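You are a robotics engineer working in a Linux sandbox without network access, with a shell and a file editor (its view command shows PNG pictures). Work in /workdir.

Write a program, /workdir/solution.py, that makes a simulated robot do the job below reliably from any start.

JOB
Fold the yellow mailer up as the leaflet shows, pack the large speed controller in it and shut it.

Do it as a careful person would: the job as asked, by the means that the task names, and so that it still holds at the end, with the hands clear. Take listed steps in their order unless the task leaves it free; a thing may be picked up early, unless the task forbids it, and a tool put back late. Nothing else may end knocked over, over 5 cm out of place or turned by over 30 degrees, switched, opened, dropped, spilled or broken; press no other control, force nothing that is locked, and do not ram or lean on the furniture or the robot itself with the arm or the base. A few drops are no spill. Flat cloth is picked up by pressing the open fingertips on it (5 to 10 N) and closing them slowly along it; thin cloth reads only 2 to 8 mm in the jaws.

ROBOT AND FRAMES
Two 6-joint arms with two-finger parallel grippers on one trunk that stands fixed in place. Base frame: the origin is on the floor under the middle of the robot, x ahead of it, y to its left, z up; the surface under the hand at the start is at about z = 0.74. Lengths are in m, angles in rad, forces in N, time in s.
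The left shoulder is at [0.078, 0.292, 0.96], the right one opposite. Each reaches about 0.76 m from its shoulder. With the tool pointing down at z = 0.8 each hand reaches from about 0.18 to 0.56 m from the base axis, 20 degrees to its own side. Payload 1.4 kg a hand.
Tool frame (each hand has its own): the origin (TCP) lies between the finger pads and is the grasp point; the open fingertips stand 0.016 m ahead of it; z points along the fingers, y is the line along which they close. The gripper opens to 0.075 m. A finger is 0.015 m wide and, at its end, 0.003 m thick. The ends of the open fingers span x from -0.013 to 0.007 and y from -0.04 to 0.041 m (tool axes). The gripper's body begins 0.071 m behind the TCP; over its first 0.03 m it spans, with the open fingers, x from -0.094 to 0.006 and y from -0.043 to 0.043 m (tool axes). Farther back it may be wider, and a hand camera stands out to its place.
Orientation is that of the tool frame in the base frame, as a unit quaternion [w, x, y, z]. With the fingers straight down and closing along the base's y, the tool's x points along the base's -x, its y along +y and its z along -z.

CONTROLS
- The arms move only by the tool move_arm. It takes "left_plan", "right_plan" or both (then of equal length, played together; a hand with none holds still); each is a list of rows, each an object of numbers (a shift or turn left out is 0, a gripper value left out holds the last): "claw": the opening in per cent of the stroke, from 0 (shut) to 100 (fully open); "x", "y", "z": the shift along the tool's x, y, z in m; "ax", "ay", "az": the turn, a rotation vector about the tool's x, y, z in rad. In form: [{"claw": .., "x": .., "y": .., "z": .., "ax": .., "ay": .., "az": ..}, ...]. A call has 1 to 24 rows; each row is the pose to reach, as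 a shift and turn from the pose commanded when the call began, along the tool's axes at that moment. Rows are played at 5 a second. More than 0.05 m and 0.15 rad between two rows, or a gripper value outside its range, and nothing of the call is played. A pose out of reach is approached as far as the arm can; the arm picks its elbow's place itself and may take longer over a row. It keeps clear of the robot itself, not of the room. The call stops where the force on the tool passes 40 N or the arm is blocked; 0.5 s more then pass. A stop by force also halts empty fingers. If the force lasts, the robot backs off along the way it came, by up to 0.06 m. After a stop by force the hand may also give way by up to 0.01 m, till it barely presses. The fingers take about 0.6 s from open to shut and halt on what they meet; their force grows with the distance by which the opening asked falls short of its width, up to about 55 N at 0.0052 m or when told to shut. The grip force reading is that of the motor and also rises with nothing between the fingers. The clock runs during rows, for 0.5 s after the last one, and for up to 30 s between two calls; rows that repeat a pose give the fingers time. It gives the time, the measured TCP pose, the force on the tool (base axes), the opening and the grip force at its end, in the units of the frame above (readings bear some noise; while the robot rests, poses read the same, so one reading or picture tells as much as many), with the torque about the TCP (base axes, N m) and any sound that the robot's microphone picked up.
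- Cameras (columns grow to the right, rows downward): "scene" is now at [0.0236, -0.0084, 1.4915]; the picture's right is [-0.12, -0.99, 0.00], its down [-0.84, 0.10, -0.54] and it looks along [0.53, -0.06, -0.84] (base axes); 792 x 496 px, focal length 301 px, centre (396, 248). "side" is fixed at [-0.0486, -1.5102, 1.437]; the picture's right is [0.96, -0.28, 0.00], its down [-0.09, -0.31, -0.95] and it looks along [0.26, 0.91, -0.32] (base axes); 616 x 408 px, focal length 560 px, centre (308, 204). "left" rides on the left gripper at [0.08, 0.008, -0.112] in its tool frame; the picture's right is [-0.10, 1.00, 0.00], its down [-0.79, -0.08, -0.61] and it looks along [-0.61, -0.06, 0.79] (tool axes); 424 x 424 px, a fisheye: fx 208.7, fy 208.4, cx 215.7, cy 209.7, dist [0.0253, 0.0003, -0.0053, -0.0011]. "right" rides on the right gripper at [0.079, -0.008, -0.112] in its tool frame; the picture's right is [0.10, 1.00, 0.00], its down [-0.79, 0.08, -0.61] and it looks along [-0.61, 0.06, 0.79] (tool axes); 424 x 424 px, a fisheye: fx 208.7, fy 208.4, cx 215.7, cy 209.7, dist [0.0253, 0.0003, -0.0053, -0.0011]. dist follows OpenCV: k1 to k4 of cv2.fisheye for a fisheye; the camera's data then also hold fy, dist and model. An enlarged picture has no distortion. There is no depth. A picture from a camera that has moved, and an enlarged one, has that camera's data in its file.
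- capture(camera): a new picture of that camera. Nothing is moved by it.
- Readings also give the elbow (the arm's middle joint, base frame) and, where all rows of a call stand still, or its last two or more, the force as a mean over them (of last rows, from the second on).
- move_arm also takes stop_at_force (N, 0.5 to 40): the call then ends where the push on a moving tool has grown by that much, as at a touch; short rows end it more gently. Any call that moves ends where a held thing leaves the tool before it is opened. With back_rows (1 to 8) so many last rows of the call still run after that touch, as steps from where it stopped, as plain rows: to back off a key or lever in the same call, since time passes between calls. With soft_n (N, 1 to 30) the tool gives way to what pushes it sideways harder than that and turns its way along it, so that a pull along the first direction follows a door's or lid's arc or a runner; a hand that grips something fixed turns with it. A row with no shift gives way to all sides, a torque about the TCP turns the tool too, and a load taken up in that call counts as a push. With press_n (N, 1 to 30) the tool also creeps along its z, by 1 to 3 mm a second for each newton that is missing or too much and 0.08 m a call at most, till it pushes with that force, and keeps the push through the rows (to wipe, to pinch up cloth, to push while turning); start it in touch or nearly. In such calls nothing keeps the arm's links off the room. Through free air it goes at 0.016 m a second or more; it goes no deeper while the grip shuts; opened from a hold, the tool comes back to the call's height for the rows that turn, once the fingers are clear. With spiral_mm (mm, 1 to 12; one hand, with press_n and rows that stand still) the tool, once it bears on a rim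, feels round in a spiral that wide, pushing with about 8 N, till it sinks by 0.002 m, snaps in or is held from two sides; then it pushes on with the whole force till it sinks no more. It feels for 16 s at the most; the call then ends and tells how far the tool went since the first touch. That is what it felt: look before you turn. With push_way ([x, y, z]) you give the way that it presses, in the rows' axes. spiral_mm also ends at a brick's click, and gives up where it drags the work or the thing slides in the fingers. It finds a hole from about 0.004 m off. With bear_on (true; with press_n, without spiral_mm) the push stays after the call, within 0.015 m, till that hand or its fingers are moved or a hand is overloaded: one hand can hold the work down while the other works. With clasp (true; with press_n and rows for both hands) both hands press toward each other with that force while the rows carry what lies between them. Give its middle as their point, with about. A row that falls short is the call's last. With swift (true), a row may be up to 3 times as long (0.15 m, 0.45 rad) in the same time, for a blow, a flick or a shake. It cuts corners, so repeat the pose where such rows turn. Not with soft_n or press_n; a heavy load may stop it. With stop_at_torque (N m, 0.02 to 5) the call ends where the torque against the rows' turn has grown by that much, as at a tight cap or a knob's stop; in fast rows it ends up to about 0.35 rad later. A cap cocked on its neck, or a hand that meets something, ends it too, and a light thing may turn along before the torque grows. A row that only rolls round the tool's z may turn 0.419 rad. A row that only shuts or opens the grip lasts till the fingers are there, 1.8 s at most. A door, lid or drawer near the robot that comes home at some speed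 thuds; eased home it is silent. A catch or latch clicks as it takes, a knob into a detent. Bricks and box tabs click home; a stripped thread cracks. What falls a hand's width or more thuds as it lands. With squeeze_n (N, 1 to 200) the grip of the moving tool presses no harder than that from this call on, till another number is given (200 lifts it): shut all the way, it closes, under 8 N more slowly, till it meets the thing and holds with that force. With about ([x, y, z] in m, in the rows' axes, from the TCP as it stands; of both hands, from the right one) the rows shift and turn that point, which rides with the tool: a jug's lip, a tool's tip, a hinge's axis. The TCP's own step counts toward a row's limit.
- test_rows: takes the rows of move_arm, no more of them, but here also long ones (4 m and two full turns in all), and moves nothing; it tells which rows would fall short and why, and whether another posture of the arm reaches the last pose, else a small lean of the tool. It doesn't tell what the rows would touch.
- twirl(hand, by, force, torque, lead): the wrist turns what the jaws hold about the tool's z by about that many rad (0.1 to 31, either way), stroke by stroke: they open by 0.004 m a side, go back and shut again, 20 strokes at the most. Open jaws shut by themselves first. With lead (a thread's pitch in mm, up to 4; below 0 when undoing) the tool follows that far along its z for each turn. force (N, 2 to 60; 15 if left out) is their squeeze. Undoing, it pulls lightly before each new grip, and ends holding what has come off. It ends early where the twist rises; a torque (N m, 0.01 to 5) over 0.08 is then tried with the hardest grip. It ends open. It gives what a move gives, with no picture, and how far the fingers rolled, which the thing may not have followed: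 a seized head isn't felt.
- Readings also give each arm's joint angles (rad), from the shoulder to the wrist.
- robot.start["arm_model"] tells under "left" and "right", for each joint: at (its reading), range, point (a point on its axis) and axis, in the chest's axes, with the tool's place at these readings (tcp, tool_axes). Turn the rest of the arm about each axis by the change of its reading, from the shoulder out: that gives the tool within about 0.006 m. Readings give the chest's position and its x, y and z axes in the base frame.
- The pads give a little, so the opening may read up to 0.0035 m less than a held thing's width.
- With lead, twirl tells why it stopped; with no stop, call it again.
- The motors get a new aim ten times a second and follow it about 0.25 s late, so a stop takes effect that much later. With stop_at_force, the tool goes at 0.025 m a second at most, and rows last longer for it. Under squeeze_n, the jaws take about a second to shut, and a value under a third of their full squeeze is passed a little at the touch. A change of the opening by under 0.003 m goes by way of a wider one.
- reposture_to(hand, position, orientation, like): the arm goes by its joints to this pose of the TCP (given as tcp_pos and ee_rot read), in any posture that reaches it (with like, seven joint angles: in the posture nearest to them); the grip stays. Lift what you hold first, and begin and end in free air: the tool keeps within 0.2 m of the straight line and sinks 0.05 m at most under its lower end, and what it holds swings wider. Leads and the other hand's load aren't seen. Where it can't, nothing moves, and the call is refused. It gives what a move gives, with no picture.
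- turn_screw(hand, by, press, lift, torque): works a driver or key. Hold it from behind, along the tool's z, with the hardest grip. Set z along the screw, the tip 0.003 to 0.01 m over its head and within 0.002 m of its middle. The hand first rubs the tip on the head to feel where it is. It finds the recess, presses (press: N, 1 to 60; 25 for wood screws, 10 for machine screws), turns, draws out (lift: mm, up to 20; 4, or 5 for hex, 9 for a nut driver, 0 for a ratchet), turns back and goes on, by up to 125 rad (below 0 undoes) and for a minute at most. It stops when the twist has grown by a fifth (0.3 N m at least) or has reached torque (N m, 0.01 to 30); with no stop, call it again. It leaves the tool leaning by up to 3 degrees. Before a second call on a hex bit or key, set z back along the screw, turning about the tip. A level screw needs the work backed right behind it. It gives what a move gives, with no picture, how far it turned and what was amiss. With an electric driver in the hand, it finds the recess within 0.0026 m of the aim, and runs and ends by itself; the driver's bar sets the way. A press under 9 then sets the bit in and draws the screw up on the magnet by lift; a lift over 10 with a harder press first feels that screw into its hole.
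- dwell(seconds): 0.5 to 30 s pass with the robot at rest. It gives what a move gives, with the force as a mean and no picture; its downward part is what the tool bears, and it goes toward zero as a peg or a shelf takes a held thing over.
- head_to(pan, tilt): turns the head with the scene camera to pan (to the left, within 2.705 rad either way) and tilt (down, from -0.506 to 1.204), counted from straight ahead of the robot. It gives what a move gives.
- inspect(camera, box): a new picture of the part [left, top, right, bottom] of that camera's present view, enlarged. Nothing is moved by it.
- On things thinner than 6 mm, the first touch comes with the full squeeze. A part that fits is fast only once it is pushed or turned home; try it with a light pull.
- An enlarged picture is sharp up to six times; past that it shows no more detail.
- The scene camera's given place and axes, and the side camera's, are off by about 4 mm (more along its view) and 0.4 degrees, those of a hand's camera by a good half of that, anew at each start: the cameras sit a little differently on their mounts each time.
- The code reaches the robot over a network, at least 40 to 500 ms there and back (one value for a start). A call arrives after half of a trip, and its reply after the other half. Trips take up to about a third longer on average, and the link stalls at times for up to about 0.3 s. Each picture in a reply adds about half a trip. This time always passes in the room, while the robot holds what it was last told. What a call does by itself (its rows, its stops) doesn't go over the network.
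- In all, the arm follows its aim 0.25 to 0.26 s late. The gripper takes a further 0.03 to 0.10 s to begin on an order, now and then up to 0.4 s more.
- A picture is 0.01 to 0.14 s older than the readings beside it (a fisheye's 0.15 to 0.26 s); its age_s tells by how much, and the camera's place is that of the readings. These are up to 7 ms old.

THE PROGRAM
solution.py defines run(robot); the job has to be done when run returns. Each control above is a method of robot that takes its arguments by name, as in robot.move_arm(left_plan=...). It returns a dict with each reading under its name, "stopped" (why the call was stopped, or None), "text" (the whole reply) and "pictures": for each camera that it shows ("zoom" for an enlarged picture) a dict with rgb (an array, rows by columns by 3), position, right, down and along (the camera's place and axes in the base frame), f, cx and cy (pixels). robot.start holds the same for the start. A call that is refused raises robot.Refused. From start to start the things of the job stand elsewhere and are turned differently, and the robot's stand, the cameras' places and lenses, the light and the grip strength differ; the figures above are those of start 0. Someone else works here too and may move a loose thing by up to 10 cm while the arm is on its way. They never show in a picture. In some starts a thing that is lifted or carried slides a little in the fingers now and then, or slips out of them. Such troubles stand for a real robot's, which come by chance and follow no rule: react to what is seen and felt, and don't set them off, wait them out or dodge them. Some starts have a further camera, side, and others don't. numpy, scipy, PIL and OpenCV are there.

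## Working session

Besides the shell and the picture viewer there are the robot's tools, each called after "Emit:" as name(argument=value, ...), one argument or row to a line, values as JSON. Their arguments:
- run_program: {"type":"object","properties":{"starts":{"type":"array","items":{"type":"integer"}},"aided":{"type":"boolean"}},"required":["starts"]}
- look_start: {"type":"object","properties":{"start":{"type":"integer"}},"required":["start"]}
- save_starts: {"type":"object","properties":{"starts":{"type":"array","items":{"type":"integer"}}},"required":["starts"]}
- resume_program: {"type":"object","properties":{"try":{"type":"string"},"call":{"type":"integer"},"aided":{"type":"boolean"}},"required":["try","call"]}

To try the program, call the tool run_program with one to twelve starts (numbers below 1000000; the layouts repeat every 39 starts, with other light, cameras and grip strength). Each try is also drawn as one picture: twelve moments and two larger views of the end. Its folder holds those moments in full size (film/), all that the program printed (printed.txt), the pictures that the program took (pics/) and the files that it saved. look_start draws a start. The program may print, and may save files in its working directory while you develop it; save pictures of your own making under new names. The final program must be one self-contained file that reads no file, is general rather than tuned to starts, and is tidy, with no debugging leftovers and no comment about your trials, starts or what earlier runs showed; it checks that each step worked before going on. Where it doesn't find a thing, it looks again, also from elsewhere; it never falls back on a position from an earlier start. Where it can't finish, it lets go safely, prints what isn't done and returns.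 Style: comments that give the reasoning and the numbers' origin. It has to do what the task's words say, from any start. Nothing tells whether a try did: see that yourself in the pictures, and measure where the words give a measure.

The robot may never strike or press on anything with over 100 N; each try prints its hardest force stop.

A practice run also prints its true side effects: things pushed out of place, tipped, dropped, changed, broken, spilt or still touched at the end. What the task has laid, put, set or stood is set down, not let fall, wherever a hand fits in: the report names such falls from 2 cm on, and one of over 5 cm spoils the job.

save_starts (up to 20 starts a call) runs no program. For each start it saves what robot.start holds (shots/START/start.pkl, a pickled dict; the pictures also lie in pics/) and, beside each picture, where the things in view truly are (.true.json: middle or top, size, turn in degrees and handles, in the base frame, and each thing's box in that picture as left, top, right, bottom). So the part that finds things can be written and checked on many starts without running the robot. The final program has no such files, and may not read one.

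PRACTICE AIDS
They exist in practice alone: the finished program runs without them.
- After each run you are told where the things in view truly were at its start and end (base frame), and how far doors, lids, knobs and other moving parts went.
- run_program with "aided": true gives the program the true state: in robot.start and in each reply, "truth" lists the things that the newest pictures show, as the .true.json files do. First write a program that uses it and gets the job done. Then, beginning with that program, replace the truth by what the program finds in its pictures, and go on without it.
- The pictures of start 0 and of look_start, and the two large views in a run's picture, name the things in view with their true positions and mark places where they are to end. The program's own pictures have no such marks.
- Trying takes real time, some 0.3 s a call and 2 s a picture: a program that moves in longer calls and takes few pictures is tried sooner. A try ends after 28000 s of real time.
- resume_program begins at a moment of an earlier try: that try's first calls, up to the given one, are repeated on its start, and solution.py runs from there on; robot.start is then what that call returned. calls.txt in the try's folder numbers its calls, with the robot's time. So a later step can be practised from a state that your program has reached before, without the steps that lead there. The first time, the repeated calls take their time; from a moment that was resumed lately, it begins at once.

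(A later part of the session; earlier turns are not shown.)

```bash
cd /workdir && cat src/40_job.py
```

```text
# ---------------------------------------------------------------- looking and plain moves

def hand(bearing, outward=0, backward=0):
    """A hand's axes in the mailer's frame.

    It points down with its camera toward bearing (degrees from x: 270 is toward the robot, 360
    outward); then its body leans by so many degrees toward x and toward y.  The fingers are
    straight on the camera's side and widen by 94 mm on the other, so that side needs room.
    """
    return rot(np.radians([-backward, outward, 0])) @ turn(Z, bearing) @ np.diag([1.0, -1, -1])


def angles(name, low, high):
    """Choices for one fold, for Bench.see."""
    return [{name: angle} for angle in range(low, high + 1, 3)]


class Bench(Motion):
    """Knows where things are, and how to put the hands on them."""

    def __init__(self, robot):
        super().__init__(robot)
        self.scene = self.table = self.place = self.controller = None
        self.scene_error = np.zeros(6)
        self.folds = dict.fromkeys(PANELS, 0.0)

    def overview(self):
        self.scene = Picture(self.robot.capture(camera="scene")["pictures"]["scene"])
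        self.scene.nudge(self.scene_error)
        return self.scene

    def close_up(self, points, margin):
        """An enlarged scene picture that holds these base-frame points."""
        pixels = self.scene.project(points)
        low = np.clip(pixels.min(axis=0) - margin, 0, self.scene.size - 20)
        high = np.clip(pixels.max(axis=0) + margin, low + 20, self.scene.size)
        reply = self.robot.inspect(camera="scene", box=[int(v) for v in (*low, *high)])
        picture = Picture(reply["pictures"]["zoom"])
        picture.nudge(self.scene_error)
        return picture

    def hand_picture(self, h):
        picture = Picture(self.robot.capture(camera=h)["pictures"][h])
        picture.p, picture.R = self.arms[h].camera_pose()
        return picture

    def spot_mailer(self):
        """The mailer's rough place, anywhere on the table."""
        return match_silhouette(self.overview(), is_yellow, panel_corners(self.folds), MIDDLE,
                                range(-180, 180, 3), 480, 5)[1]

    def find_blank(self):
        """Find the flat blank, and correct the scene camera by it."""
        self.scene_error = np.zeros(6)
        place = self.spot_mailer()
        picture = self.close_up(place.to_base(RIM_POINTS), 12)
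        p, R = picture.p, picture.R
        place, share = fit_blank(picture, place, (30, 15, 6, 3), free_camera=True)
        if share < 0.3:
            raise Failed("the flat mailer is not to be seen")
        self.place, self.scene_error = place, np.r_[picture.p - p, rotvec(picture.R @ R.T)]

    def find_controller(self):
        """Find the controller anywhere on the table; if need be, with the hands elsewhere."""
        def guesses():
            if self.controller:
                yield self.controller
            for aside in (None, 0.52, 0.3):
                if aside:
                    self.park(aside=aside)
                yield from spot_controller(self.overview())
        for rough in guesses():
            picture = self.close_up(rough.to_base(CONTROLLER), 45)
            self.controller = fit_controller(picture, rough, 40)
            if self.controller:
                return
        raise Failed("the speed controller is not to be seen")

    def see(self, *choices):
        """Measure the mailer's place and folds; each of choices lists folds to pick from."""
        corners = np.vstack([np.vstack(panel_corners({**self.folds, **choice}))
                             for choice in [{}] + sum(choices, [])[::5]])
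        # A crease that has never been bent stays flat; a bent one is slack by some degrees.
        doubts = {name: 8 if abs(angle) > 2 else 1 for name, angle in self.folds.items()}
        doubts["floor"] = 3 if 2 < self.folds["back"] < 70 else 0.1
        for aside in (None, 0.38, 0.52):
            if aside:
                self.park(aside=aside)
                self.place = self.spot_mailer()
            picture = self.close_up(self.place.to_base(corners), 20)
            view = fit_mailer(picture, self.place, {**self.folds, "floor": 0}, doubts, choices)
            if view.share_found() > 0.4:
                self.place, self.folds = view.place, view.folds
                return
        raise Failed("the mailer is not to be seen as it should be")

    def calibrate(self, h, count):
        """Learn an arm's errors from what its camera sees of the flat blank in varied poses."""
        arm = self.arms[h]
        arm.sightings = []
        # Over the blank, or as near to it as this arm comes with ease.
        y = min(self.place.y, 0.16) if h == "right" else np.clip(self.place.y, 0.03, 0.25)
        over = Place(np.clip(self.place.x, 0.32, 0.39), y, -90)
        for x, y, z, bearing, outward, backward in (
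                (0, 60, 130, 290, 0, 0), (30, 20, 110, 340, 35, 0), (-20, 80, 90, 270, 10, -20),
                (60, 0, 90, 300, 40, 10), (0, 30, 80, 360, 0, 10), (80, 60, 90, 320, 20, -25),
                (20, 60, 80, 250, 30, 0), (0, 20, 70, 310, 10, 0), (100, 0, 80, 270, 0, -10)):
            goal = self.at(h, (x, y, z), hand(bearing, outward, backward), place=over)
            if len(arm.sightings) < count and self.reach(goal) is not None:
                self.swing(goal)
                picture = self.hand_picture(h)
                reaches = (35, 25, 14, 7, 3, 3) if len(arm.sightings) < 2 else (10, 5, 3, 3)
                if fit_camera(picture, self.place, reaches) > 100:
                    arm.learn(picture.p, picture.R)
        self.park(h)

    def at(self, h, p, R, gap=0, push=(0, 0, 0), finger=None, place=None):
        """A goal in the mailer's frame, given as for the right hand and mirrored for the left.

        With finger, p is not between the fingertips but on the one that lies that way.
        """
        if finger is not None:
            p = p - R[:, 1] * np.sign(R[:, 1] @ finger) * gap / 2
        place, mirror = place or self.place, np.array([SIDE[h], 1, 1])
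        R = mirror[:, None] * R * [1, SIDE[h], 1]
        return Goal(h, place.to_base(mirror * p), place.R @ R, gap, place.R @ (mirror * push))

    def tips(self, h, finger=(0, 0, 0)):
        """Where a hand's fingertips are, or one of them, in the terms of at."""
        (p, R), mirror = self.arms[h].pose(), np.array([SIDE[h], 1, 1])
        across = R[:, 1] @ self.place.R * mirror
        return (self.place.to_own(p) * mirror
                + across * np.sign(across @ finger) * self.arms[h].width / 2)

    def beside(self, goal, shift):
        """A goal without force, shifted from this one in the terms of at."""
        return goal.but(self.place.R @ np.multiply(shift, [SIDE[goal.hand], 1, 1]), push=(0, 0, 0))

    def park(self, *hands, aside=0.38):
        """Take the hands well out of the scene camera's way."""
        self.swing(*(Goal(h, [0.28, -SIDE[h] * aside, 0.98], hand(180, -8))
                     for h in hands or HANDS))

    def ready(self, *hands):
        """Hold the hands beside the mailer, clear of its raised lid and of the view on it."""
        self.swing(*(self.at(h, (230, -30, 120), hand(360, 25, -10)) for h in hands or HANDS))

    def press(self, force, *goals, above=45, within=5):
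        """Set hands down from above, gently, and then bear down with force."""
        self.swing(*(goal.but(above * Z) for goal in goals))
        self.move(70, *(goal.but(7 * Z) for goal in goals), free=True)
        self.settle(*(goal.hand for goal in goals), within=within)
        self.move(15, *([goal.but(push=-part * force * Z) for part in (0, 0.5, 1)]
                        for goal in goals))

    def lift(self, *hands, by=50):
        """Ease off, then rise."""
        goals = [self.arms[h].goal for h in hands]
        self.move(70, *([goal.but(push=goal.push * part) for part in (0.6, 0.3, 0.1, 0)]
                        + [self.beside(goal, by * Z)] for goal in goals))

    def work(self, speed, path, brace=0.6):
        """Move one hand while the other, bearing on the mailer, takes up its sideways push."""
        held = self.arms[OTHER[path[0].hand]].goal
        self.move(speed, path,
                  [held.but(push=[*-brace * goal.push[:2], held.push[2]]) for goal in path])

    def back_off(self):
        """After trouble: set down what is carried, let go, and draw the hands up and aside."""
        self.options = {}
        with suppress(Failed):
            self.ramp({h: (arm.reading, arm.gap) for h, arm in self.arms.items()})
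        self.options = {"squeeze_n": 200}
        for h, arm in sorted(self.arms.items(), key=lambda item: -item[1].pose()[0][2]):
            now = Goal(h, *arm.pose(), arm.gap)
            if self.carrying and arm.width > 30:
                self.carrying = False
                now = now.but(p=[*now.p[:2], TABLE + 12 * MM])
                self.options["stop_at_force"] = 12
                with suppress(Failed):
                    self.move(25, now)
            gap = min(STROKE, arm.width + 20) if arm.width > 1.5 else 0
            back = -now.R[:, 2]
            for way in (90 * back, 30 * back + 50 * Z, 60 * Z, 30 * back, 0 * Z):
                with suppress(Failed):
                    self.move(60, [now.but(gap=gap), now.but(way, gap=gap)])
                    break
        self.carrying = False
        self.ready() if self.folds["back"] > 20 else self.park()

    def ensure(self, what, done, step, look, tries=3):
        """Do a step and look at the outcome, again if need be, till it is done."""
        trouble = "it did not stay so"
        for _ in range(tries):
            if done():
                return
            try:
                step()
            except (Failed, self.robot.Refused) as error:
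                trouble = error
                self.back_off()
            look()
        if not done():
            raise Failed(f"could not {what}: {trouble}")


# ---------------------------------------------------------------- making room

# Places on the flat blank (mm) where a fingertip has card for 22 mm all round.
SPOTS = np.array([(x, y, 6) for x in range(-165, 166, 15) for y in range(-80, 230, 15)
                  if cv2.pointPolygonTest(OUTLINE, (x, y), True) > 22])
# Round the mailer, the hands and their cameras come lower than the controller's top in here.
ELBOW_ROOM = np.array([(0, -200, 0), (380, -200, 0), (380, 60, 0), (300, 110, 0), (0, 110, 0)])
# Corners of a hand's body and camera (mm, from the fingertips, in the tool's axes).
HAND_CORNERS = np.array([(x, side * y, z) for side in (-1, 1) for x, y, z in
                         ((6, 63, -78), (-94, 63, -78), (100, 20, -120), (100, 20, -152))])


def clears_deck(goal):
    """The arms stand on a deck that reaches to x = 0.15 m and up to z = 0.89 m."""
    corners = goal.p + HAND_CORNERS * MM @ goal.R.T
    return np.all((corners[:, 0] > 0.17) | (corners[:, 2] > 0.92))


class Mover(Bench):
    """Slides the mailer and carries the controller."""

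    def slide_path(self, h, spots, places):
        """Goals that take a fingertip along with the mailer, from the best spot that allows it."""
        middle = places[len(places) // 2]
        # Far apart and on either side of the card's middle, the hands turn it most surely.
        ideal = middle.origin - SIDE[h] * 0.125 * Y
        distances = np.linalg.norm(middle.to_base(spots) - ideal, axis=1)
        for spot, roll, lean in product(spots[np.argsort(distances)[:np.sum(distances < 0.085)]],
                                        (90, 60), (35, 48)):
            R = turn(Z, -90) @ hand(270 + roll * SIDE[h], lean * SIDE[h], -8)
            path = [Goal(h, place.to_base(spot), R) for place in places]
            if all(goal.p[0] > self.table.near + 0.025 and clears_deck(goal)
                   and SIDE[h] * (place.y - goal.p[1]) > 0.06
                   for goal, place in zip(path, places)) \
                    and all(self.reach(goal.but(45 * Z)) is not None for goal in path):
                return path
        return None

    def slide(self, places, spots):
        """Press on the card with both hands, and slide it as far along places as they reach.

        Fingers grip card twice as well as card grips the table, so it follows them.
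        """
        for count in range(min(len(places), 8), 1, -1):
            paths = [self.slide_path(h, spots, places[:count]) for h in HANDS]
            if all(paths):
                break
        else:
            raise Failed("the hands do not reach the mailer")
        self.press(7, *(path[0] for path in paths))
        arms = self.arms.values()
        ends = [arm.pose()[0] + path[-1].p - path[0].p for arm, path in zip(arms, paths)]
        ways = [unit(np.gradient([goal.p for goal in path], axis=0)) for path in paths]
        self.move(40, *([goal.but(push=4 * way - 7 * Z) for goal, way in zip(*both)]
                        for both in zip(paths, ways)))
        for _ in range(2):      # the soft arms stop short, by 6 mm for each newton that they lack
            lags = [(end - arm.pose()[0]) * [1, 1, 0] / MM for arm, end in zip(arms, ends)]
            if np.abs(lags).max() > 3:
                self.move(40, *(arm.goal.but(push=arm.goal.push + lag / 7)
                                for arm, lag in zip(arms, lags)))
        self.lift(*HANDS)
        self.place = places[count - 1]

    def grasps(self, place, leans, quarters=range(4)):
        """Goals for the open right hand round the controller at place, the handiest first."""
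        toward_foot = self.arms["right"].points[0] - place.origin
        home = np.degrees(np.arctan2(toward_foot[1], toward_foot[0]))
        options = []
        for lean in leans:
            for quarter in quarters:
                way = turn(Z, place.yaw + 90 * quarter)
                # Low on its base, and off its middle toward the straight side of the fingers.
                goal = Goal("right", place.origin + way @ [9 * MM, 0, 10 * MM],
                            way @ hand(0, lean), STROKE)
                if clears_deck(goal) and all(self.reach(goal.but(up * Z)) is not None
                                             for up in (0, 65)):
                    awkward = abs(wrap(place.yaw + 90 * quarter - home)) + 2 * abs(lean - 30)
                    options.append((awkward + 30 * (quarter % 2), lean, goal))
        return [option[1:] for option in sorted(options, key=lambda option: option[0])]

    def pick_controller(self, leans):
        """Grip the controller and lift it clear of the table; gives the hand's lean."""
        options = self.grasps(self.controller, leans)
        if not options:
            raise Failed("the speed controller is out of reach")
        lean, goal = options[0]
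        self.swing(goal.but(65 * Z))
        # It may have been moved meanwhile, so the hand's own camera has the last word.
        seen = fit_controller(self.hand_picture("right"), self.controller, 25)
        if not seen:
            raise Failed("the speed controller is no longer where it was")
        change = turn(Z, wrap(2 * (seen.yaw - self.controller.yaw)) / 2)
        goal = goal.but(p=seen.origin + change @ (goal.p - self.controller.origin),
                        R=change @ goal.R)
        self.move(60, goal.but(40 * Z), free=True)
        self.settle("right")
        self.move(35, goal)
        if self.arms["right"].pose()[0][2] > goal.p[2] + 8 * MM:
            raise Failed("a finger came down on something")
        self.grip("right", 0, squeeze_n=35)
        if not 38 < self.arms["right"].width < 62:      # it is 46 mm wide and 58 mm long
            raise Failed("the fingers missed the speed controller")
        self.carrying = True
        self.move(40, goal.but(18 * Z, gap=0))
        return lean

    def set_controller_down(self, goal):
        self.move(40, goal.but(10 * Z, gap=0))
        self.move(15, [goal.but(gap=0), goal.but(gap=0, push=-4 * Z)])
        self.carrying, self.controller = False, Place(*goal.p[:2])
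        gap = min(STROKE, self.arms["right"].width + 18)
        self.options = {"squeeze_n": 200}
        self.move(15, goal.but(gap=0))
        self.grip("right", gap)
        self.move(60, goal.but(65 * Z, gap=gap))

    def clearance(self, route, stations):
        """For each cell of the table, how far (mm) it is from the card's way and the work."""
        parts = [place.to_base(part) for place in route for part in panel_corners({})]
        needed = self.table.mask(parts + [place.to_base(ELBOW_ROOM) for place in stations])
        return cv2.distanceTransform(1 - needed, cv2.DIST_L2, 5) * Table.CELL

    def clear_controller(self, route, stations):
        """Set the controller aside if it is in the way, or awkward to pack from where it lies."""
        clearance = self.clearance(route, stations)

        def is_aside():
            cell = np.linalg.norm(self.table.grid - self.controller.origin, axis=-1).argmin()
            return clearance.flat[cell] > 40 and self.grasps(self.controller, [30])

        def set_aside():
            lean = self.pick_controller([30, 15, 0, -30, 42, 52])
            # The clearest free spot in reach; 40 mm clear the controller's corners.
            free = cv2.distanceTransform(np.uint8(~self.table.taken), cv2.DIST_L2, 5) * Table.CELL
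            room, spots = np.minimum(clearance, free)[::3, ::3], self.table.grid[::3, ::3]
            far = np.linalg.norm((spots - self.arms["right"].points[0])[..., :2], axis=-1)
            handy = (far > 0.25) & (far < 0.46 + 0.2 * np.sin(np.radians(lean)))
            merit = np.minimum(room, 55) - 50 * np.linalg.norm(spots - [0.5, -0.1, TABLE], axis=-1)
            handy &= np.minimum(free, self.clearance([self.place], []))[::3, ::3] > 45
            for x, y, _ in spots[handy][np.argsort(-merit[handy])[:100]]:
                for _, goal in self.grasps(Place(x, y, 190), [lean], [0]):
                    self.move(80, goal.but(18 * Z, gap=0))
                    self.set_controller_down(goal)
                    return self.park("right")
            raise Failed("there is no free spot in reach")
        self.ensure("set the speed controller aside", is_aside, set_aside, self.find_controller, 5)

    def survey(self):
        """Find the blank, the controller and the room on the table; look round if need be."""
        self.park()
        for pan in (0, 0.4, -0.4):
            self.robot.head_to(pan=pan, tilt=1.05)
            with suppress(Failed):
                self.find_blank()
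                self.find_controller()
                self.table = Table(self.scene, self.place, self.controller)
                return
        raise Failed("could not find the flat mailer and the speed controller")

    def stations(self):
        """Where to lay the mailer for its front wall, for its back wall, and for the rest.

        Both hands reach all of it when its lid points away from the robot and it lies a little
        to the left; the fingers need 215 mm of bare table beside its middle.
        """
        y = max(0.065, self.table.right + 0.215)
        behind = np.array([(x, 290 if x < 0 else 270, 0) for x in range(-180, 71, 10)])
        farthest = 0.36 + self.table.room_behind(Place(0.36, y, -90).to_base(behind))
        # The finger that pries the front wall must be well on the table or well off its edge.
        front = max(min(0.35, farthest), self.table.near + 0.125)
        if front > 0.38:
            front = self.table.near + 0.072
        return (Place(front, y, -90), Place(np.clip(farthest, 0.28, front), y, -90),
                Place(0.395, 0.065, -87))

    def lay_out(self, station, later):
        """Bring the flat blank to its station, and calibrate both arms on it."""
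        def stroke():
            route = self.table.route(self.place, station)
            self.clear_controller(route, [station, *later])
            self.slide(route, SPOTS)
            self.park()

        def look():
            self.find_blank()
            self.find_controller()
        for h in HANDS:
            self.calibrate(h, 4)
        for _ in range(3):
            self.ensure("slide the mailer into reach", lambda: self.place.near(station, 10, 4),
                        stroke, look, 9)
            self.clear_controller([station], [station, *later])
            for h in HANDS:
                self.calibrate(h, 9)
            before = self.place
            self.see()
            if self.place.near(before, 3, 1) and all(len(arm.sightings) >= 5
                                                     for arm in self.arms.values()):
                return
            look()
        raise Failed("could not calibrate the hands on the flat mailer")

    def shift(self, station):
        """Slide the partly folded mailer by its side walls, which still lie flat."""
        def stroke():
            self.slide([self.place, station], np.array([(-118, -10, 6), (118, -10, 6)]))
            self.ready()
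        self.ensure("slide the mailer on", lambda: self.place.near(station, 10, 3.5),
                    stroke, self.see, 4)
```

```bash
cd /workdir && cat src/50_steps.py src/60_run.py
```

```text
# ---------------------------------------------------------------- folding
#
# Lengths are in mm in the mailer's frame, with x toward the side of the hand that works.
# A crease yields at about 0.2 N m per 100 mm and springs back to about 0.6 of the angle it was
# bent to, so a fold that is to stay at 90 degrees is bent to 150.  The arms give way sideways
# by some 6 mm per newton, so each path names the force that its crease should take.

def polar(hinge, out, radius, angle, off=0):
    """A point of a panel that lay flat toward out and is folded up by angle; off lies outside."""
    return hinge + turn(np.cross(out, Z), angle) @ (radius * out - off * Z)


def inward(out, angle):
    """The way that folds such a panel further."""
    return turn(np.cross(out, Z), angle) @ Z


def on_lid(lid, radius, off=0):
    """A point of the lid in front of the backstop, with the lid so many degrees from upright."""
    return polar((-15, 51.5, 54.4), Y, radius, 90 + lid, off)


def tilted(toward_robot, outward):
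    """A hand that closes along y, turned about the lid's crease."""
    return turn(X, toward_robot) @ hand(360, outward)


class Folder(Mover):
    """The steps of the leaflet."""

    def pry(self, h, hinge, out, length, bearing, rest=0, top=28, squeeze=15):
        """Raise a panel that no finger fits under.

        One finger stands on the card behind the crease, the other squeezes the panel's cut
        edge, and the hand tips over the first to carry that edge up.
        """
        reach, rise = length * np.cos(np.radians(rest)), length * np.sin(np.radians(rest))
        behind = min(70 - reach - 0.1 * rise, 50)   # leaves the outer finger 5 mm beyond the edge

        def goal(lean, width, gap, force):
            return self.at(h, polar(hinge - behind * out + 4.5 * Z, out, width / 2, lean),
                           turn(np.cross(out, Z), lean) @ hand(bearing), gap, -force * Z)

        def squeezing(lean):
            across = rise + 1.5 + behind * np.sin(np.radians(lean))
            width = behind * np.cos(np.radians(lean)) + np.sqrt(max(length**2 - across**2, 0))
            return goal(lean, width, 7.5, 22)
        self.press(22, goal(-3, STROKE, STROKE, 0), above=30 + rise, within=1.5)
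        self.options = {"squeeze_n": squeeze}
        self.move(20, squeezing(-3))
        self.wait(0.5)
        self.move(25, [squeezing(lean) for lean in np.linspace(0, top, 4)[1:]])
        self.move(60, [goal(top, gap, gap, force) for gap, force in
                       zip(np.linspace(self.arms[h].width, STROKE, 4)[1:], (22, 22, 16))])
        self.options = {"squeeze_n": 200}
        self.lift(h, by=15)
        self.move(80, goal(12, STROKE, STROKE, 0).but((42 + 1.2 * rise) * Z))
        self.park(h)

    def loosen(self, h):
        """Pry up the end of a side wall, so that a finger can get under it later."""
        name = h + " inner"

        def step():
            self.folds[name] = 6
            # Beside the tab: on the side that suits the reach, and keeps the camera off the deck.
            self.pry(h, (140, 25 if self.place.x < 0.345 else -25, 0), X, 53.7, 270)
        self.ensure(f"loosen the {h} wall", lambda: self.folds[name] > 3.5, step, self.see)

    def loosen_back(self):
        """The same for the back wall, by its ear, since the lid hangs on its own edge."""
        def step():
            self.folds["back"] = 5
            self.pry("left", (96, 51.5, 0), Y, 49, 355, top=26)
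        self.ensure("loosen the back wall", lambda: self.folds["back"] > 3.5, step, self.see)

    def crease(self, h, hinge, out, R, aim, downward):
        """Press a wall down toward the floor till it is bent to aim, and let it rise.

        A push that is more downward than square to the wall keeps the mailer from sliding, but
        the finger slips on a wall that slopes the way in which the wrist gives.
        """
        def goal(angle, force):
            return self.at(h, polar(hinge, out, 42, angle, 4), R, self.arms[h].gap,
                           force * unit(inward(out, angle) - downward * Z), finger=out)
        for more, force in ((0, 10), (5, 14), (8, 17), (10, 20), (12, 23), (14, 26)):
            self.move(40, goal(aim + more, force))
            along, up = (self.tips(h, finger=out) - hinge) @ np.column_stack([out, Z])
            radius = np.hypot(up, along)
            if np.degrees(np.arctan2(up, along) + 4 / radius) > aim or radius < 27:
                break
        self.move(60, goal(aim + more, 0.8 * force))
        self.wait(4)        # the crease goes on setting for a few seconds
        self.move(50, [goal(angle, part * force)
                       for angle, part in ((148, 0.5), (138, 0.15), (120, 0), (105, 0))])

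    def see_wall(self, end):
        """Measure the front or back wall; creasing it bends its ears outward."""
        ears = [{f"{h} {end} ear": angle for h in HANDS} for angle in range(-51, 1, 3)]
        self.see(angles(end, 0, 105), ears if self.folds[end] > 70 else [])

    def raise_front(self):
        def pry():
            rest = max(self.folds["front"], 0)
            self.folds["front"] += 15
            self.pry("left", (55, -51.5, 0), -Y, 52.9, 360, rest, 30, 15 if rest < 8 else 11)

        def fold():
            def goal(p, push=(0, 0, 0)):
                return self.at("left", p, R, 45, push, finger=-Y)
            hinge, R, rest = np.array([42, -51.5, 1.5]), hand(360, 30, -5), self.folds["front"]
            self.ready()
            self.press(22, self.at("right", (50, 22, 6), hand(360, 35, -5)))
            self.swing(goal((42, -98, 90)))
            self.move(80, goal((42, -98, min(36, 0.6 * rest))))
            self.work(40, [goal(polar(hinge, -Y, 42, angle, 3),
                                8 * (angle - rest) / (135 - rest) * inward(-Y, angle + 12))
                           for angle in (90, 105, 120, 135)])
            self.crease("left", hinge, -Y, R, next(aims), 0.1)
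            self.folds.update({"front": 88, "left front ear": -16, "right front ear": -16})
            self.move(60, goal((42, -75, 45)))
            self.lift(*HANDS, by=70)
            self.ready()

        def look():
            self.see_wall("front")
        aims = iter((144, 147, 150))
        # From 45 degrees on, a fingertip pushes the wall up instead of jamming on its edge.
        self.ensure("pry up the front wall", lambda: self.folds["front"] > 45, pry, look, 7)
        self.ensure("fold the front wall", lambda: self.folds["front"] > 82, fold, look)

    def raise_back(self):
        """Swing the back wall up by the lid, whose length keeps the force small."""
        def hinge(angle):
            return np.array([np.interp(angle, (90, 125), (48, 25)), 51.5, 1.5])

        def axes(angle):
            return hand(270, np.interp(angle, (100, 135), (45, 20)),
                        np.interp(angle, (20, 70), (-20, 0)))

        def goal(angle, radius=163, moment=200, slide=0):
            way = inward(Y, angle) + slide * inward(Y, angle + 90)
            return self.at("left", polar(hinge(angle), Y, radius, angle, 5), axes(angle),
                           push=moment / radius * way)

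        def lift():
            self.press(16, self.at("right", (30, 5, 6), hand(360, 28, -14)), above=65)
            # In under the tuck flap from its side, behind the wing.
            self.swing(self.at("left", (95, 217, 60), axes(0)))
            self.move(60, self.at("left", (85, 217, 9), axes(0)), free=True)
            self.settle("left")
            self.move(30, [self.at("left", p, axes(0)) for p in ((66, 217, 9), (50, 214, 22))])
            self.folds["back"] = 46
            self.move(70, [goal(angle) for angle in range(15, 91, 15)])
            self.move(100, [goal(angle, moment=0) for angle in (75, 60, 45, 38)]
                      + [self.beside(goal(38), (110, 0, 0))])
            self.lift("right", by=70)
            self.ready()

        def fold():
            # The lid will sweep over the floor, so the right hand holds its side wall instead.
            self.press(22, self.at("right", (174, 0, 6.5), hand(360, 38), 67))
            start = goal(min(self.folds["back"] - 8, 60), moment=0)
            self.swing(self.beside(start, (110, 0, 0)))
            self.move(100, start, free=True)
            # The finger slides down the lid onto the wall, or the lid's crease would give.
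            self.move(60, [goal(60, 163, 100), goal(75), goal(90, 158, 250, 0.5)]
                      + [goal(angle, radius, 300, 1) for angle, radius in
                         ((105, 135), (120, 110), (130, 85), (135, 62), (138, 44))])
            self.crease("left", hinge(140), Y, axes(140), next(aims), 1)
            self.folds.update({"back": 87, "left back ear": -12, "right back ear": -12})
            self.move(70, [self.at("left", (40, 62, 47), hand(270, 35, 3)),
                           self.at("left", (70, 85, 60), hand(270, 45, 3)),
                           self.at("left", (170, 85, 100), hand(270, 45))])
            self.lift("right")
            self.ready()

        def look():
            self.see_wall("back")
        aims = iter((140, 143, 145))    # any further, and the lid bears on the front wall
        self.ensure("lift the back wall", lambda: self.folds["back"] > 30, lift, look)
        self.ensure("fold the back wall", lambda: self.folds["back"] > 80, fold, look)

    def poke_ear(self, h, end):
        """Turn an ear in with the shut fingers, low down so that its wall is not pushed over."""
        def axes(angle):
            # These leans keep the hand clear of the lid and the walls all the way round.
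            if end == "back":
                knots = (-30, 0, 50, 100)
                table = (386, 388, 388, 365), (50, 48, 42, 34), (-30, -26, -24, -20)
            else:
                knots, table = (0, 50, 100), ((370, 372, 365), (44, 45, 42), (-20, -16, 0))
            return hand(*(np.interp(angle, knots, row) for row in table))

        def goal(angle):
            along, outside = (turn(Z, -sign * angle) @ axis for axis in (X, sign * Y))
            height = np.interp(angle, (-30, 0, 50, 90, 140), (15, 13, 18, 20, 15))
            push = (-outside * np.interp(angle, (-25, 0, 60, 110), (0, 1.6, 1.6, 1.2))
                    - Z * np.interp(angle, (60, 120), (0, 1.2)))
            return self.at(h, (80, sign * 52, height) + 38 * along + 7 * outside, axes(angle),
                           push=push)
        sign, top = (1, 162) if end == "back" else (-1, 146)
        self.swing(self.beside(goal(0), (35, 0, 30)).but(R=goal(-30).R))
        first = goal(min(-30, self.folds[f"{h} {end} ear"] - 10))
        self.move(80, [self.beside(first, x * X) for x in (35, 3)], free=True)
        self.folds[f"{h} {end} ear"] = 84
        self.move(45, [goal(angle) for angle in np.linspace(-15, top, 11)])
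        self.wait(2)
        self.move(70, [self.beside(goal(angle), 0 * X) for angle in np.linspace(top - 15, 75, 4)]
                  + [self.beside(goal(70), 50 * X)])

    def fold_ears(self, h):
        def still_out():
            return [end for end in ("back", "front") if self.folds[f"{h} {end} ear"] < 72]

        def step():
            self.press(14, self.at(OTHER[h], (39, 5, 6), hand(360, 30, -14)), above=65)
            for end in still_out():
                if self.folds[end] < 76:
                    self.square_wall(h, end)
                self.poke_ear(h, end)
            self.lift(OTHER[h], by=70)
            self.ready()

        def look():
            self.see(angles(h + " back ear", -30, 120), angles(h + " front ear", -30, 120))
        self.ensure(f"turn in the {h} ears", lambda: not still_out(), step, look)

    def square_wall(self, h, end):
        """Push the back or front wall upright, till its ears stand on the floor.

        On a wall that leans out by 7 degrees, they stick up too far to roll a side wall over.
        """
        def goal(angle, off, force=0):
            if end == "back":       # by the wing, which is in the way of the wall itself
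                return self.at(h, polar((94, 51.5, 1.5), Y, 105, angle, off), hand(360, 45))
            return self.at(h, polar((62, -51.5, 1.5), -Y, 38, angle, off), hand(360, 40, -22),
                           push=force * Y)
        start = goal(self.folds[end], 25)
        self.swing(self.beside(start, (70, 0, 30)))
        self.move(80, start, free=True)
        self.move(40, goal(98 if end == "back" else 94, 4, 2))     # the lid's crease gives, too
        self.wait(2)
        self.move(100, [goal(85, 25), self.beside(goal(85, 25), (70, 0, 30))])
        self.folds[end] = 86

    def raise_side(self, h):
        """Slip a fingertip under the loosened side wall and swing it up; it stays half way."""
        def goal(p, push=(0, 0, 0)):
            return self.at(h, p, hand(270, 45, -19), 45, push, finger=X)
        hinge = (83.3, -27, 1.5)
        self.swing(goal((207, -27, 40)))
        self.move(60, goal((207, -27, 8)), free=True)
        self.settle(h)
        self.move(30, [goal((196, -27, 8)), goal((180, -27, 11))])
        self.move(60, [goal(polar(hinge, X, 95, angle, 3), 2 * inward(X, angle))
                       for angle in (15, 30, 45, 60, 75, 85)])
        self.move(80, [goal(polar(hinge, X, 100, 60, 3)), goal(polar(hinge, X, 140, 45, 3))])

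    def roll_goal(self, h, angle):
        """The inner finger on the inner wall, when that has turned by angle from flat.

        The ears stop the outer wall at 90 degrees; from there on the two creases of the wall's
        top bend, and the outer finger closes in to keep the outer wall upright.
        """
        if angle <= 90:
            p = polar((83.3, -19, 1.5), X, 87, angle, 2)
        else:
            crease = polar((83.3, -19, 54.5), X, 6.8, 45 + angle / 2)
            p = polar(crease, X, 27, angle, np.interp(angle, (180, 270), (3, 1.5)))
        lean = np.interp(angle, (40, 90), (20, 12))
        to_outer = (np.interp(angle, (180, 215), (102, 85)) - p[0]) / np.cos(np.radians(lean))
        gap = np.interp(angle, (40, 90), (0, 55)) if angle <= 90 else min(55, to_outer)
        push = inward(X, min(angle, 170)) * np.interp(angle, (40, 90, 115, 180, 215),
                                                      (0, 1, 4, 7, 6))
        if angle > 170:
            push[0] = -np.interp(angle, (170, 225), (1.4, 3))
        return self.at(h, p, hand(270, lean, -20), gap, push, finger=-X)

    def latch(self, h):
        """Pinch the inner wall against the outer, and draw it down till its tab clicks home."""
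        def goal(z, gap, down=0, lean=-2):
            return self.at(h, (85, -19, z), hand(270, lean, -20), gap, -down * Z, finger=X)
        self.heard = []
        self.move(30, [goal(24, 36, 2, 4), goal(16, 36, 1)])
        self.move(15, [goal(16, gap) for gap in (31, 26, 22, 18, 15, 13)]
                  + [goal(15, 9, 3), goal(12, 9, 7), goal(8, 9, 10)])
        # A wall that has not latched springs open, and would cling between half-open fingers.
        gap, aside = (30, 0) if "click" in self.heard else (STROKE, 8)
        free = self.at(h, (self.tips(h)[0], -19, 10), hand(270, 0, -20), 15)
        self.move(60, free)
        self.move(20, self.beside(free, aside * X).but(gap=gap))
        self.move(60, self.beside(free, (aside, 0, 75)).but(gap=gap))
        self.move(120, self.beside(free, (130, -20, 100)).but(gap=gap))

    def fold_side(self, h):
        def folds(outer, top, inner):
            return {h + " outer": outer, h + " top": top, h + " inner": inner}

        def step():
            # With its camera toward the robot, the holding hand is narrow toward the other.
            holder = self.at(OTHER[h], (36, -16, 5.5), hand(270, 12, -18))
            self.swing(self.beside(holder, (120, -10, 90)))
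            self.press(20, holder, above=70)
            for end in ("back", "front"):
                if self.folds[end] < 85.5:
                    self.square_wall(h, end)
            if self.folds[h + " outer"] < 25:
                self.raise_side(h)
            if self.folds[h + " top"] + self.folds[h + " inner"] < 60:
                start = self.roll_goal(h, 28)
                self.move(80, [self.beside(start, (40, 0, 10)), start])
                self.work(40, [self.roll_goal(h, angle) for angle in range(45, 211, 15)])
            else:
                # A wall that was rolled and sprang back only needs standing up again.
                path = [self.at(h, (x, -19, z), hand(270, 32, -20), gap, finger=X) for x, z, gap in
                        ((150, 80, 75), (135, 25, 75), (105, 35, 75), (85, 42, 75), (85, 42, 50))]
                self.swing(path[0])
                self.work(40, path[1:] + [self.roll_goal(h, angle) for angle in (195, 210)])
            self.lift(OTHER[h], by=80)
            self.move(120, self.beside(holder, (130, -10, 100)))
            self.folds.update(folds(89.5, 83, 96))
            self.latch(h)
            self.ready()

        def look():
            self.see([folds(outer, *rest) for outer in range(0, 91, 4) for rest in
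                      ((0, 6), (20, 20), (40, 35), (54, 45), (54, 65), (70, 80), (83, 96))])
        self.ensure(f"lock the {h} wall", lambda: self.folds[h + " outer"] > 80
                    and self.folds[h + " top"] + self.folds[h + " inner"] > 160, step, look)

    def fold_wing(self, h):
        """Sweep a wing round with one finger while the other passes behind the lid; then pinch."""
        def axes(angle):
            return (turn(Z, np.interp(angle, (0, 90), (6, 0)))
                    @ hand(np.interp(angle, (45, 120), (350, 360)), 60))

        def sweep(angle):
            along, outside = (turn(Z, -angle) @ axis for axis in (X, Y))
            return self.at(h, (72.2, 54, 92) + 33 * along + 5 * outside, axes(angle),
                           np.interp(angle, (0, 90, 135), (38, 49, 38)),
                           -outside * np.interp(angle, (-15, 15, 90), (0, 4, 4.5)), finger=-Y)

        def pinch(gap, force=0, x=50):
            return self.at(h, (x, 57, 92), axes(135), gap, -force * X, finger=Y)

        def step():
            holder = self.at(OTHER[h], (40, -8, 6), hand(360, 22, -16))
            self.swing(self.beside(holder, (80, -40, 80)))
            self.press(22, holder, above=55)
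            self.swing(self.beside(sweep(-30), 35 * X))
            self.move(80, self.beside(sweep(-30), 4 * X), free=True)
            self.folds[name] = 93
            self.work(40, [sweep(angle) for angle in range(-15, 136, 15)], 0.5)
            self.move(20, [pinch(28, 2.5), pinch(22, 1.5), pinch(16, 1), pinch(next(gaps))])
            self.wait(2)
            self.move(40, [pinch(30), pinch(45), pinch(55), pinch(55, x=110)])
            self.lift(OTHER[h], by=70)
            self.ready()
        name, gaps = h + " wing", iter((11, 9, 7))
        self.ensure(f"fold the {name}", lambda: self.folds[name] > 85, step,
                    lambda: self.see(angles(name, -15, 120)))

    def pack(self):
        def is_inside():
            x, y, _ = self.place.to_own(self.controller.origin)
            return abs(x) < 35 and -8 < y < 22      # which leaves the tuck flap its way down

        def step():
            if not self.controller.near(self.place, 90, 180):
                self.clear_controller([], [self.place])
            # At this lean the hand fits between the front wall and the upright lid.
            R = hand(270, 0, -self.pick_controller([30]))
            # Low over the table, over the side wall in front of the wing, and in.
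            way = [(150, -55, 30), (145, -55, 80), (0, -55, 80)]
            if not self.controller.near(self.place, 90, 180):
                self.move(90, [self.at("right", p, R) for p in way + [(0, -4, 72)]])
            self.settle("right")
            self.set_controller_down(self.at("right", (0, -4, 13), R))
            self.move(120, [self.at("right", (x, -70, 100), R, 60) for x in (0, 150)])
            self.ready("right")

        def look():
            self.see()
            self.find_controller()
        self.find_controller()
        self.ensure("pack the speed controller", is_inside, step, look, 4)

    def plant_backstop(self):
        """Stand the left fingers on the table behind the box, which is too light to stay put."""
        stop = self.at("left", (8, 62, 5), hand(270, 50, 1))
        self.swing(self.beside(stop, (170, 20, 60)))
        self.move(100, [self.beside(stop, (20, 20, 20)), stop.but(6 * Z)], free=True)
        self.settle("left")
        self.move(15, [stop.but(push=-force * Z) for force in (0, 6, 12)])

    def clear_backstop(self):
        stop = self.arms["left"].goal
        self.lift("left", by=8)
        self.move(100, [self.beside(stop, (20, 20, 20)), self.beside(stop, (170, 20, 60))])
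        self.ready()

    def fold_flap(self):
        """Take the tuck flap between the fingers and turn it forward about its crease.

        It is bent no further than the tuck needs, since its spring is what holds the lid shut.
        """
        def goal(angle, gap, effort=0, radius=7):
            crease = (-15, np.interp(angle, (25, 80), (58, 68)), 154)
            return self.at("right", polar(crease, Y, radius, 90 + angle), tilted(angle, 38), gap,
                           1.5 * effort * (Y - Z))

        def step():
            self.plant_backstop()
            self.swing(self.beside(goal(8, 50), (100, 0, 40)))
            self.move(80, [self.beside(goal(8, 50), (20, 0, 30)), goal(8, 50)], free=True)
            self.move(60, [goal(8, gap) for gap in (40, 30, 22, 15, 10, 6)])
            self.folds["flap"] = 45
            top = next((angle for angle in (80, 77, 74) if self.reach(goal(angle, 0)) is not None),
                       70)
            self.move(70, [goal(25, 4.5, 0.5)] + [goal(angle, 4.5, 1) for angle in (40, 55, top)])
            self.wait(2)
            self.move(70, [goal(55, 6, 0.5), goal(44, 12)])
            self.grip("right", 25)
            self.move(70, goal(44, 25, radius=75))
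            self.move(120, self.beside(goal(44, 25, radius=75), (130, -30, 0)))
            self.clear_backstop()
        self.ensure("fold the tuck flap", lambda: self.folds["flap"] > 33, step,
                    lambda: self.see(angles("lid", -12, 45), angles("flap", 0, 70)))

    def straddle(self, lid, flap, gap=48, inward_force=0, closing_force=0, off=3):
        """The lower fingertip on the flap, and the upper finger over the lid's edge.

        The flap's angle depends on how near to the lid's hinge the fingertip is.  So the hand
        points at that hinge: along its fingers it is four times as stiff as across them.
        """
        radius = np.interp(flap, (50, 85), (35, 30))    # at first it slips toward the crease
        p = polar(on_lid(lid, 99.6), Y, radius, 90 + lid + flap, off)
        to_hinge = unit(on_lid(0, 0) - p)
        tilt = np.clip(lid + flap - 114, 20, 62)        # the upper finger laps 12 mm over the lid
        return self.at("right", p, tilted(tilt, 24), gap,
                       inward_force * to_hinge + closing_force * np.cross(to_hinge, X), finger=-Y)

    def felt_lid(self):
        """The lid's angle, from where the upper finger lies on it."""
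        _, y, z = self.tips("right", finger=Y) - on_lid(0, 0)
        return np.degrees(np.arctan2(-y, z - 2))

    def on_top(self, lid, radius=72, gap=50, tilt=0, down=0):
        """The rear finger on the lid, the other in front of the box."""
        return self.at("right", on_lid(lid, radius, 3), tilted(tilt, 24), gap, -down * Z, finger=Y)

    def tuck(self):
        """Draw the lid down by its flap, and steer the flap's edge inside the front wall."""
        arm = self.arms["right"]
        rest, bent = self.folds["back"] + self.folds["lid"] - 90, self.folds["flap"]
        over = self.beside(self.straddle(rest, bent, off=30), 10 * Z)
        self.swing(self.beside(over, (130, -30, 10)))
        self.move(100, [over] + [self.straddle(rest, bent, off=off) for off in (22, 9)], free=True)
        self.settle("right")
        self.move(30, [self.straddle(rest + 1, bent + 2),
                       self.straddle(rest + 8, bent + 8, 48, 1.2, 1)])
        # The flap's edge passes the wall's top with the lid at 64 degrees, and is inside it if
        # bent by over 104.  From about there, the upper finger must keep the lid from rising.
        for lid, flap, gap, force in ((14, 64, 46, 2.4), (19, 78, 46, 3), (30, 90, 46, 3.3),
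                                      (40, 100, 40, 3.6), (47, 108, 31, 3.6), (57, 111, 29, 3.5)):
            if flap > 90:       # by now the box has slid against the backstop
                slid = self.place.to_base((self.tips("left")[1] - 58) * Y)
                self.place = Place(*slid[:2], self.place.yaw)
            if flap > bent + 12:
                self.move(30, self.straddle(max(lid, min(1.4 * rest + 14, 58)), flap, gap, force, 1.4))
                if np.linalg.norm(arm.pose()[0] - arm.goal.p) > 16 * MM:
                    raise Failed("the finger slipped on the flap")
        for force in (1.8, 2.6, 3.6, 5, 7):     # the wings rub on the side walls
            if self.felt_lid() < 70:
                self.move(30, self.straddle(73, 110, 29, 3.4, force))
        # Tipping the hand upright takes the lower finger off the flap and out of the way.
        self.move(30, [self.on_top(self.felt_lid(), *stage)
                       for stage in ((80, 27, 45, 2), (77, 33, 20, 2), (72, 50, 0, 3))])

    def lid_is_down(self):
        """From above, a lid that is ajar hides the gap; so a hand's camera looks across the top."""
        self.swing(self.at("left", (135, -15, 45), hand(360, 40), STROKE))
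        picture = self.hand_picture("left")
        self.ready("left")
        just_above = self.place.to_base([(72, y, 66) for y in range(-45, 21, 3)])
        return is_yellow(picture.sample(picture.project(just_above)[None])).sum() < 3

    def shut(self):
        def step():
            self.plant_backstop()
            if self.folds["lid"] < 68:
                self.tuck()
            else:               # its flap is in, but it has risen again
                self.swing(self.beside(self.on_top(70), 40 * Z))
            self.move(30, self.on_top(92, 68, 70, -8, 10))
            self.wait(2)
            self.lift("right", by=40)
            self.move(120, self.beside(self.arms["right"].goal, (130, -30, 10)))
            self.clear_backstop()

        def look():
            self.folds.update(lid=55, flap=45)
            ajar = [{"lid": lid, "flap": flap} for lid in range(-6, 67, 4) for flap in range(30, 100, 8)]
            self.see(ajar + [{"lid": lid, "flap": 178 - lid} for lid in range(70, 92, 3)])
            self.folds["lid"] = 90 if self.lid_is_down() else min(self.folds["lid"], 84)
        self.ensure("shut the lid", lambda: self.folds["lid"] > 85, step, look, 4)

    def do_job(self):
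        self.survey()
        front, back, rest = self.stations()
        self.lay_out(front, [back, rest])
        self.loosen_back()
        for h in HANDS:
            self.loosen(h)
        self.raise_front()
        self.shift(back)
        self.raise_back()
        self.shift(rest)
        for fold in (self.fold_ears, self.fold_side, self.fold_wing):
            self.find_controller()
            self.clear_controller([], [self.place])
            for h in ("right", "left"):
                fold(h)
        self.pack()
        self.fold_flap()
        self.shut()
        self.park()


def run(robot):
    folder = Folder(robot)
    try:
        folder.do_job()
        print("The mailer is folded, the speed controller is in it and the lid is shut.")
    except (Failed, robot.Refused) as error:
        print(f"The mailer is not packed and shut: {error}.")
        with suppress(Failed, robot.Refused):
            folder.back_off()
```

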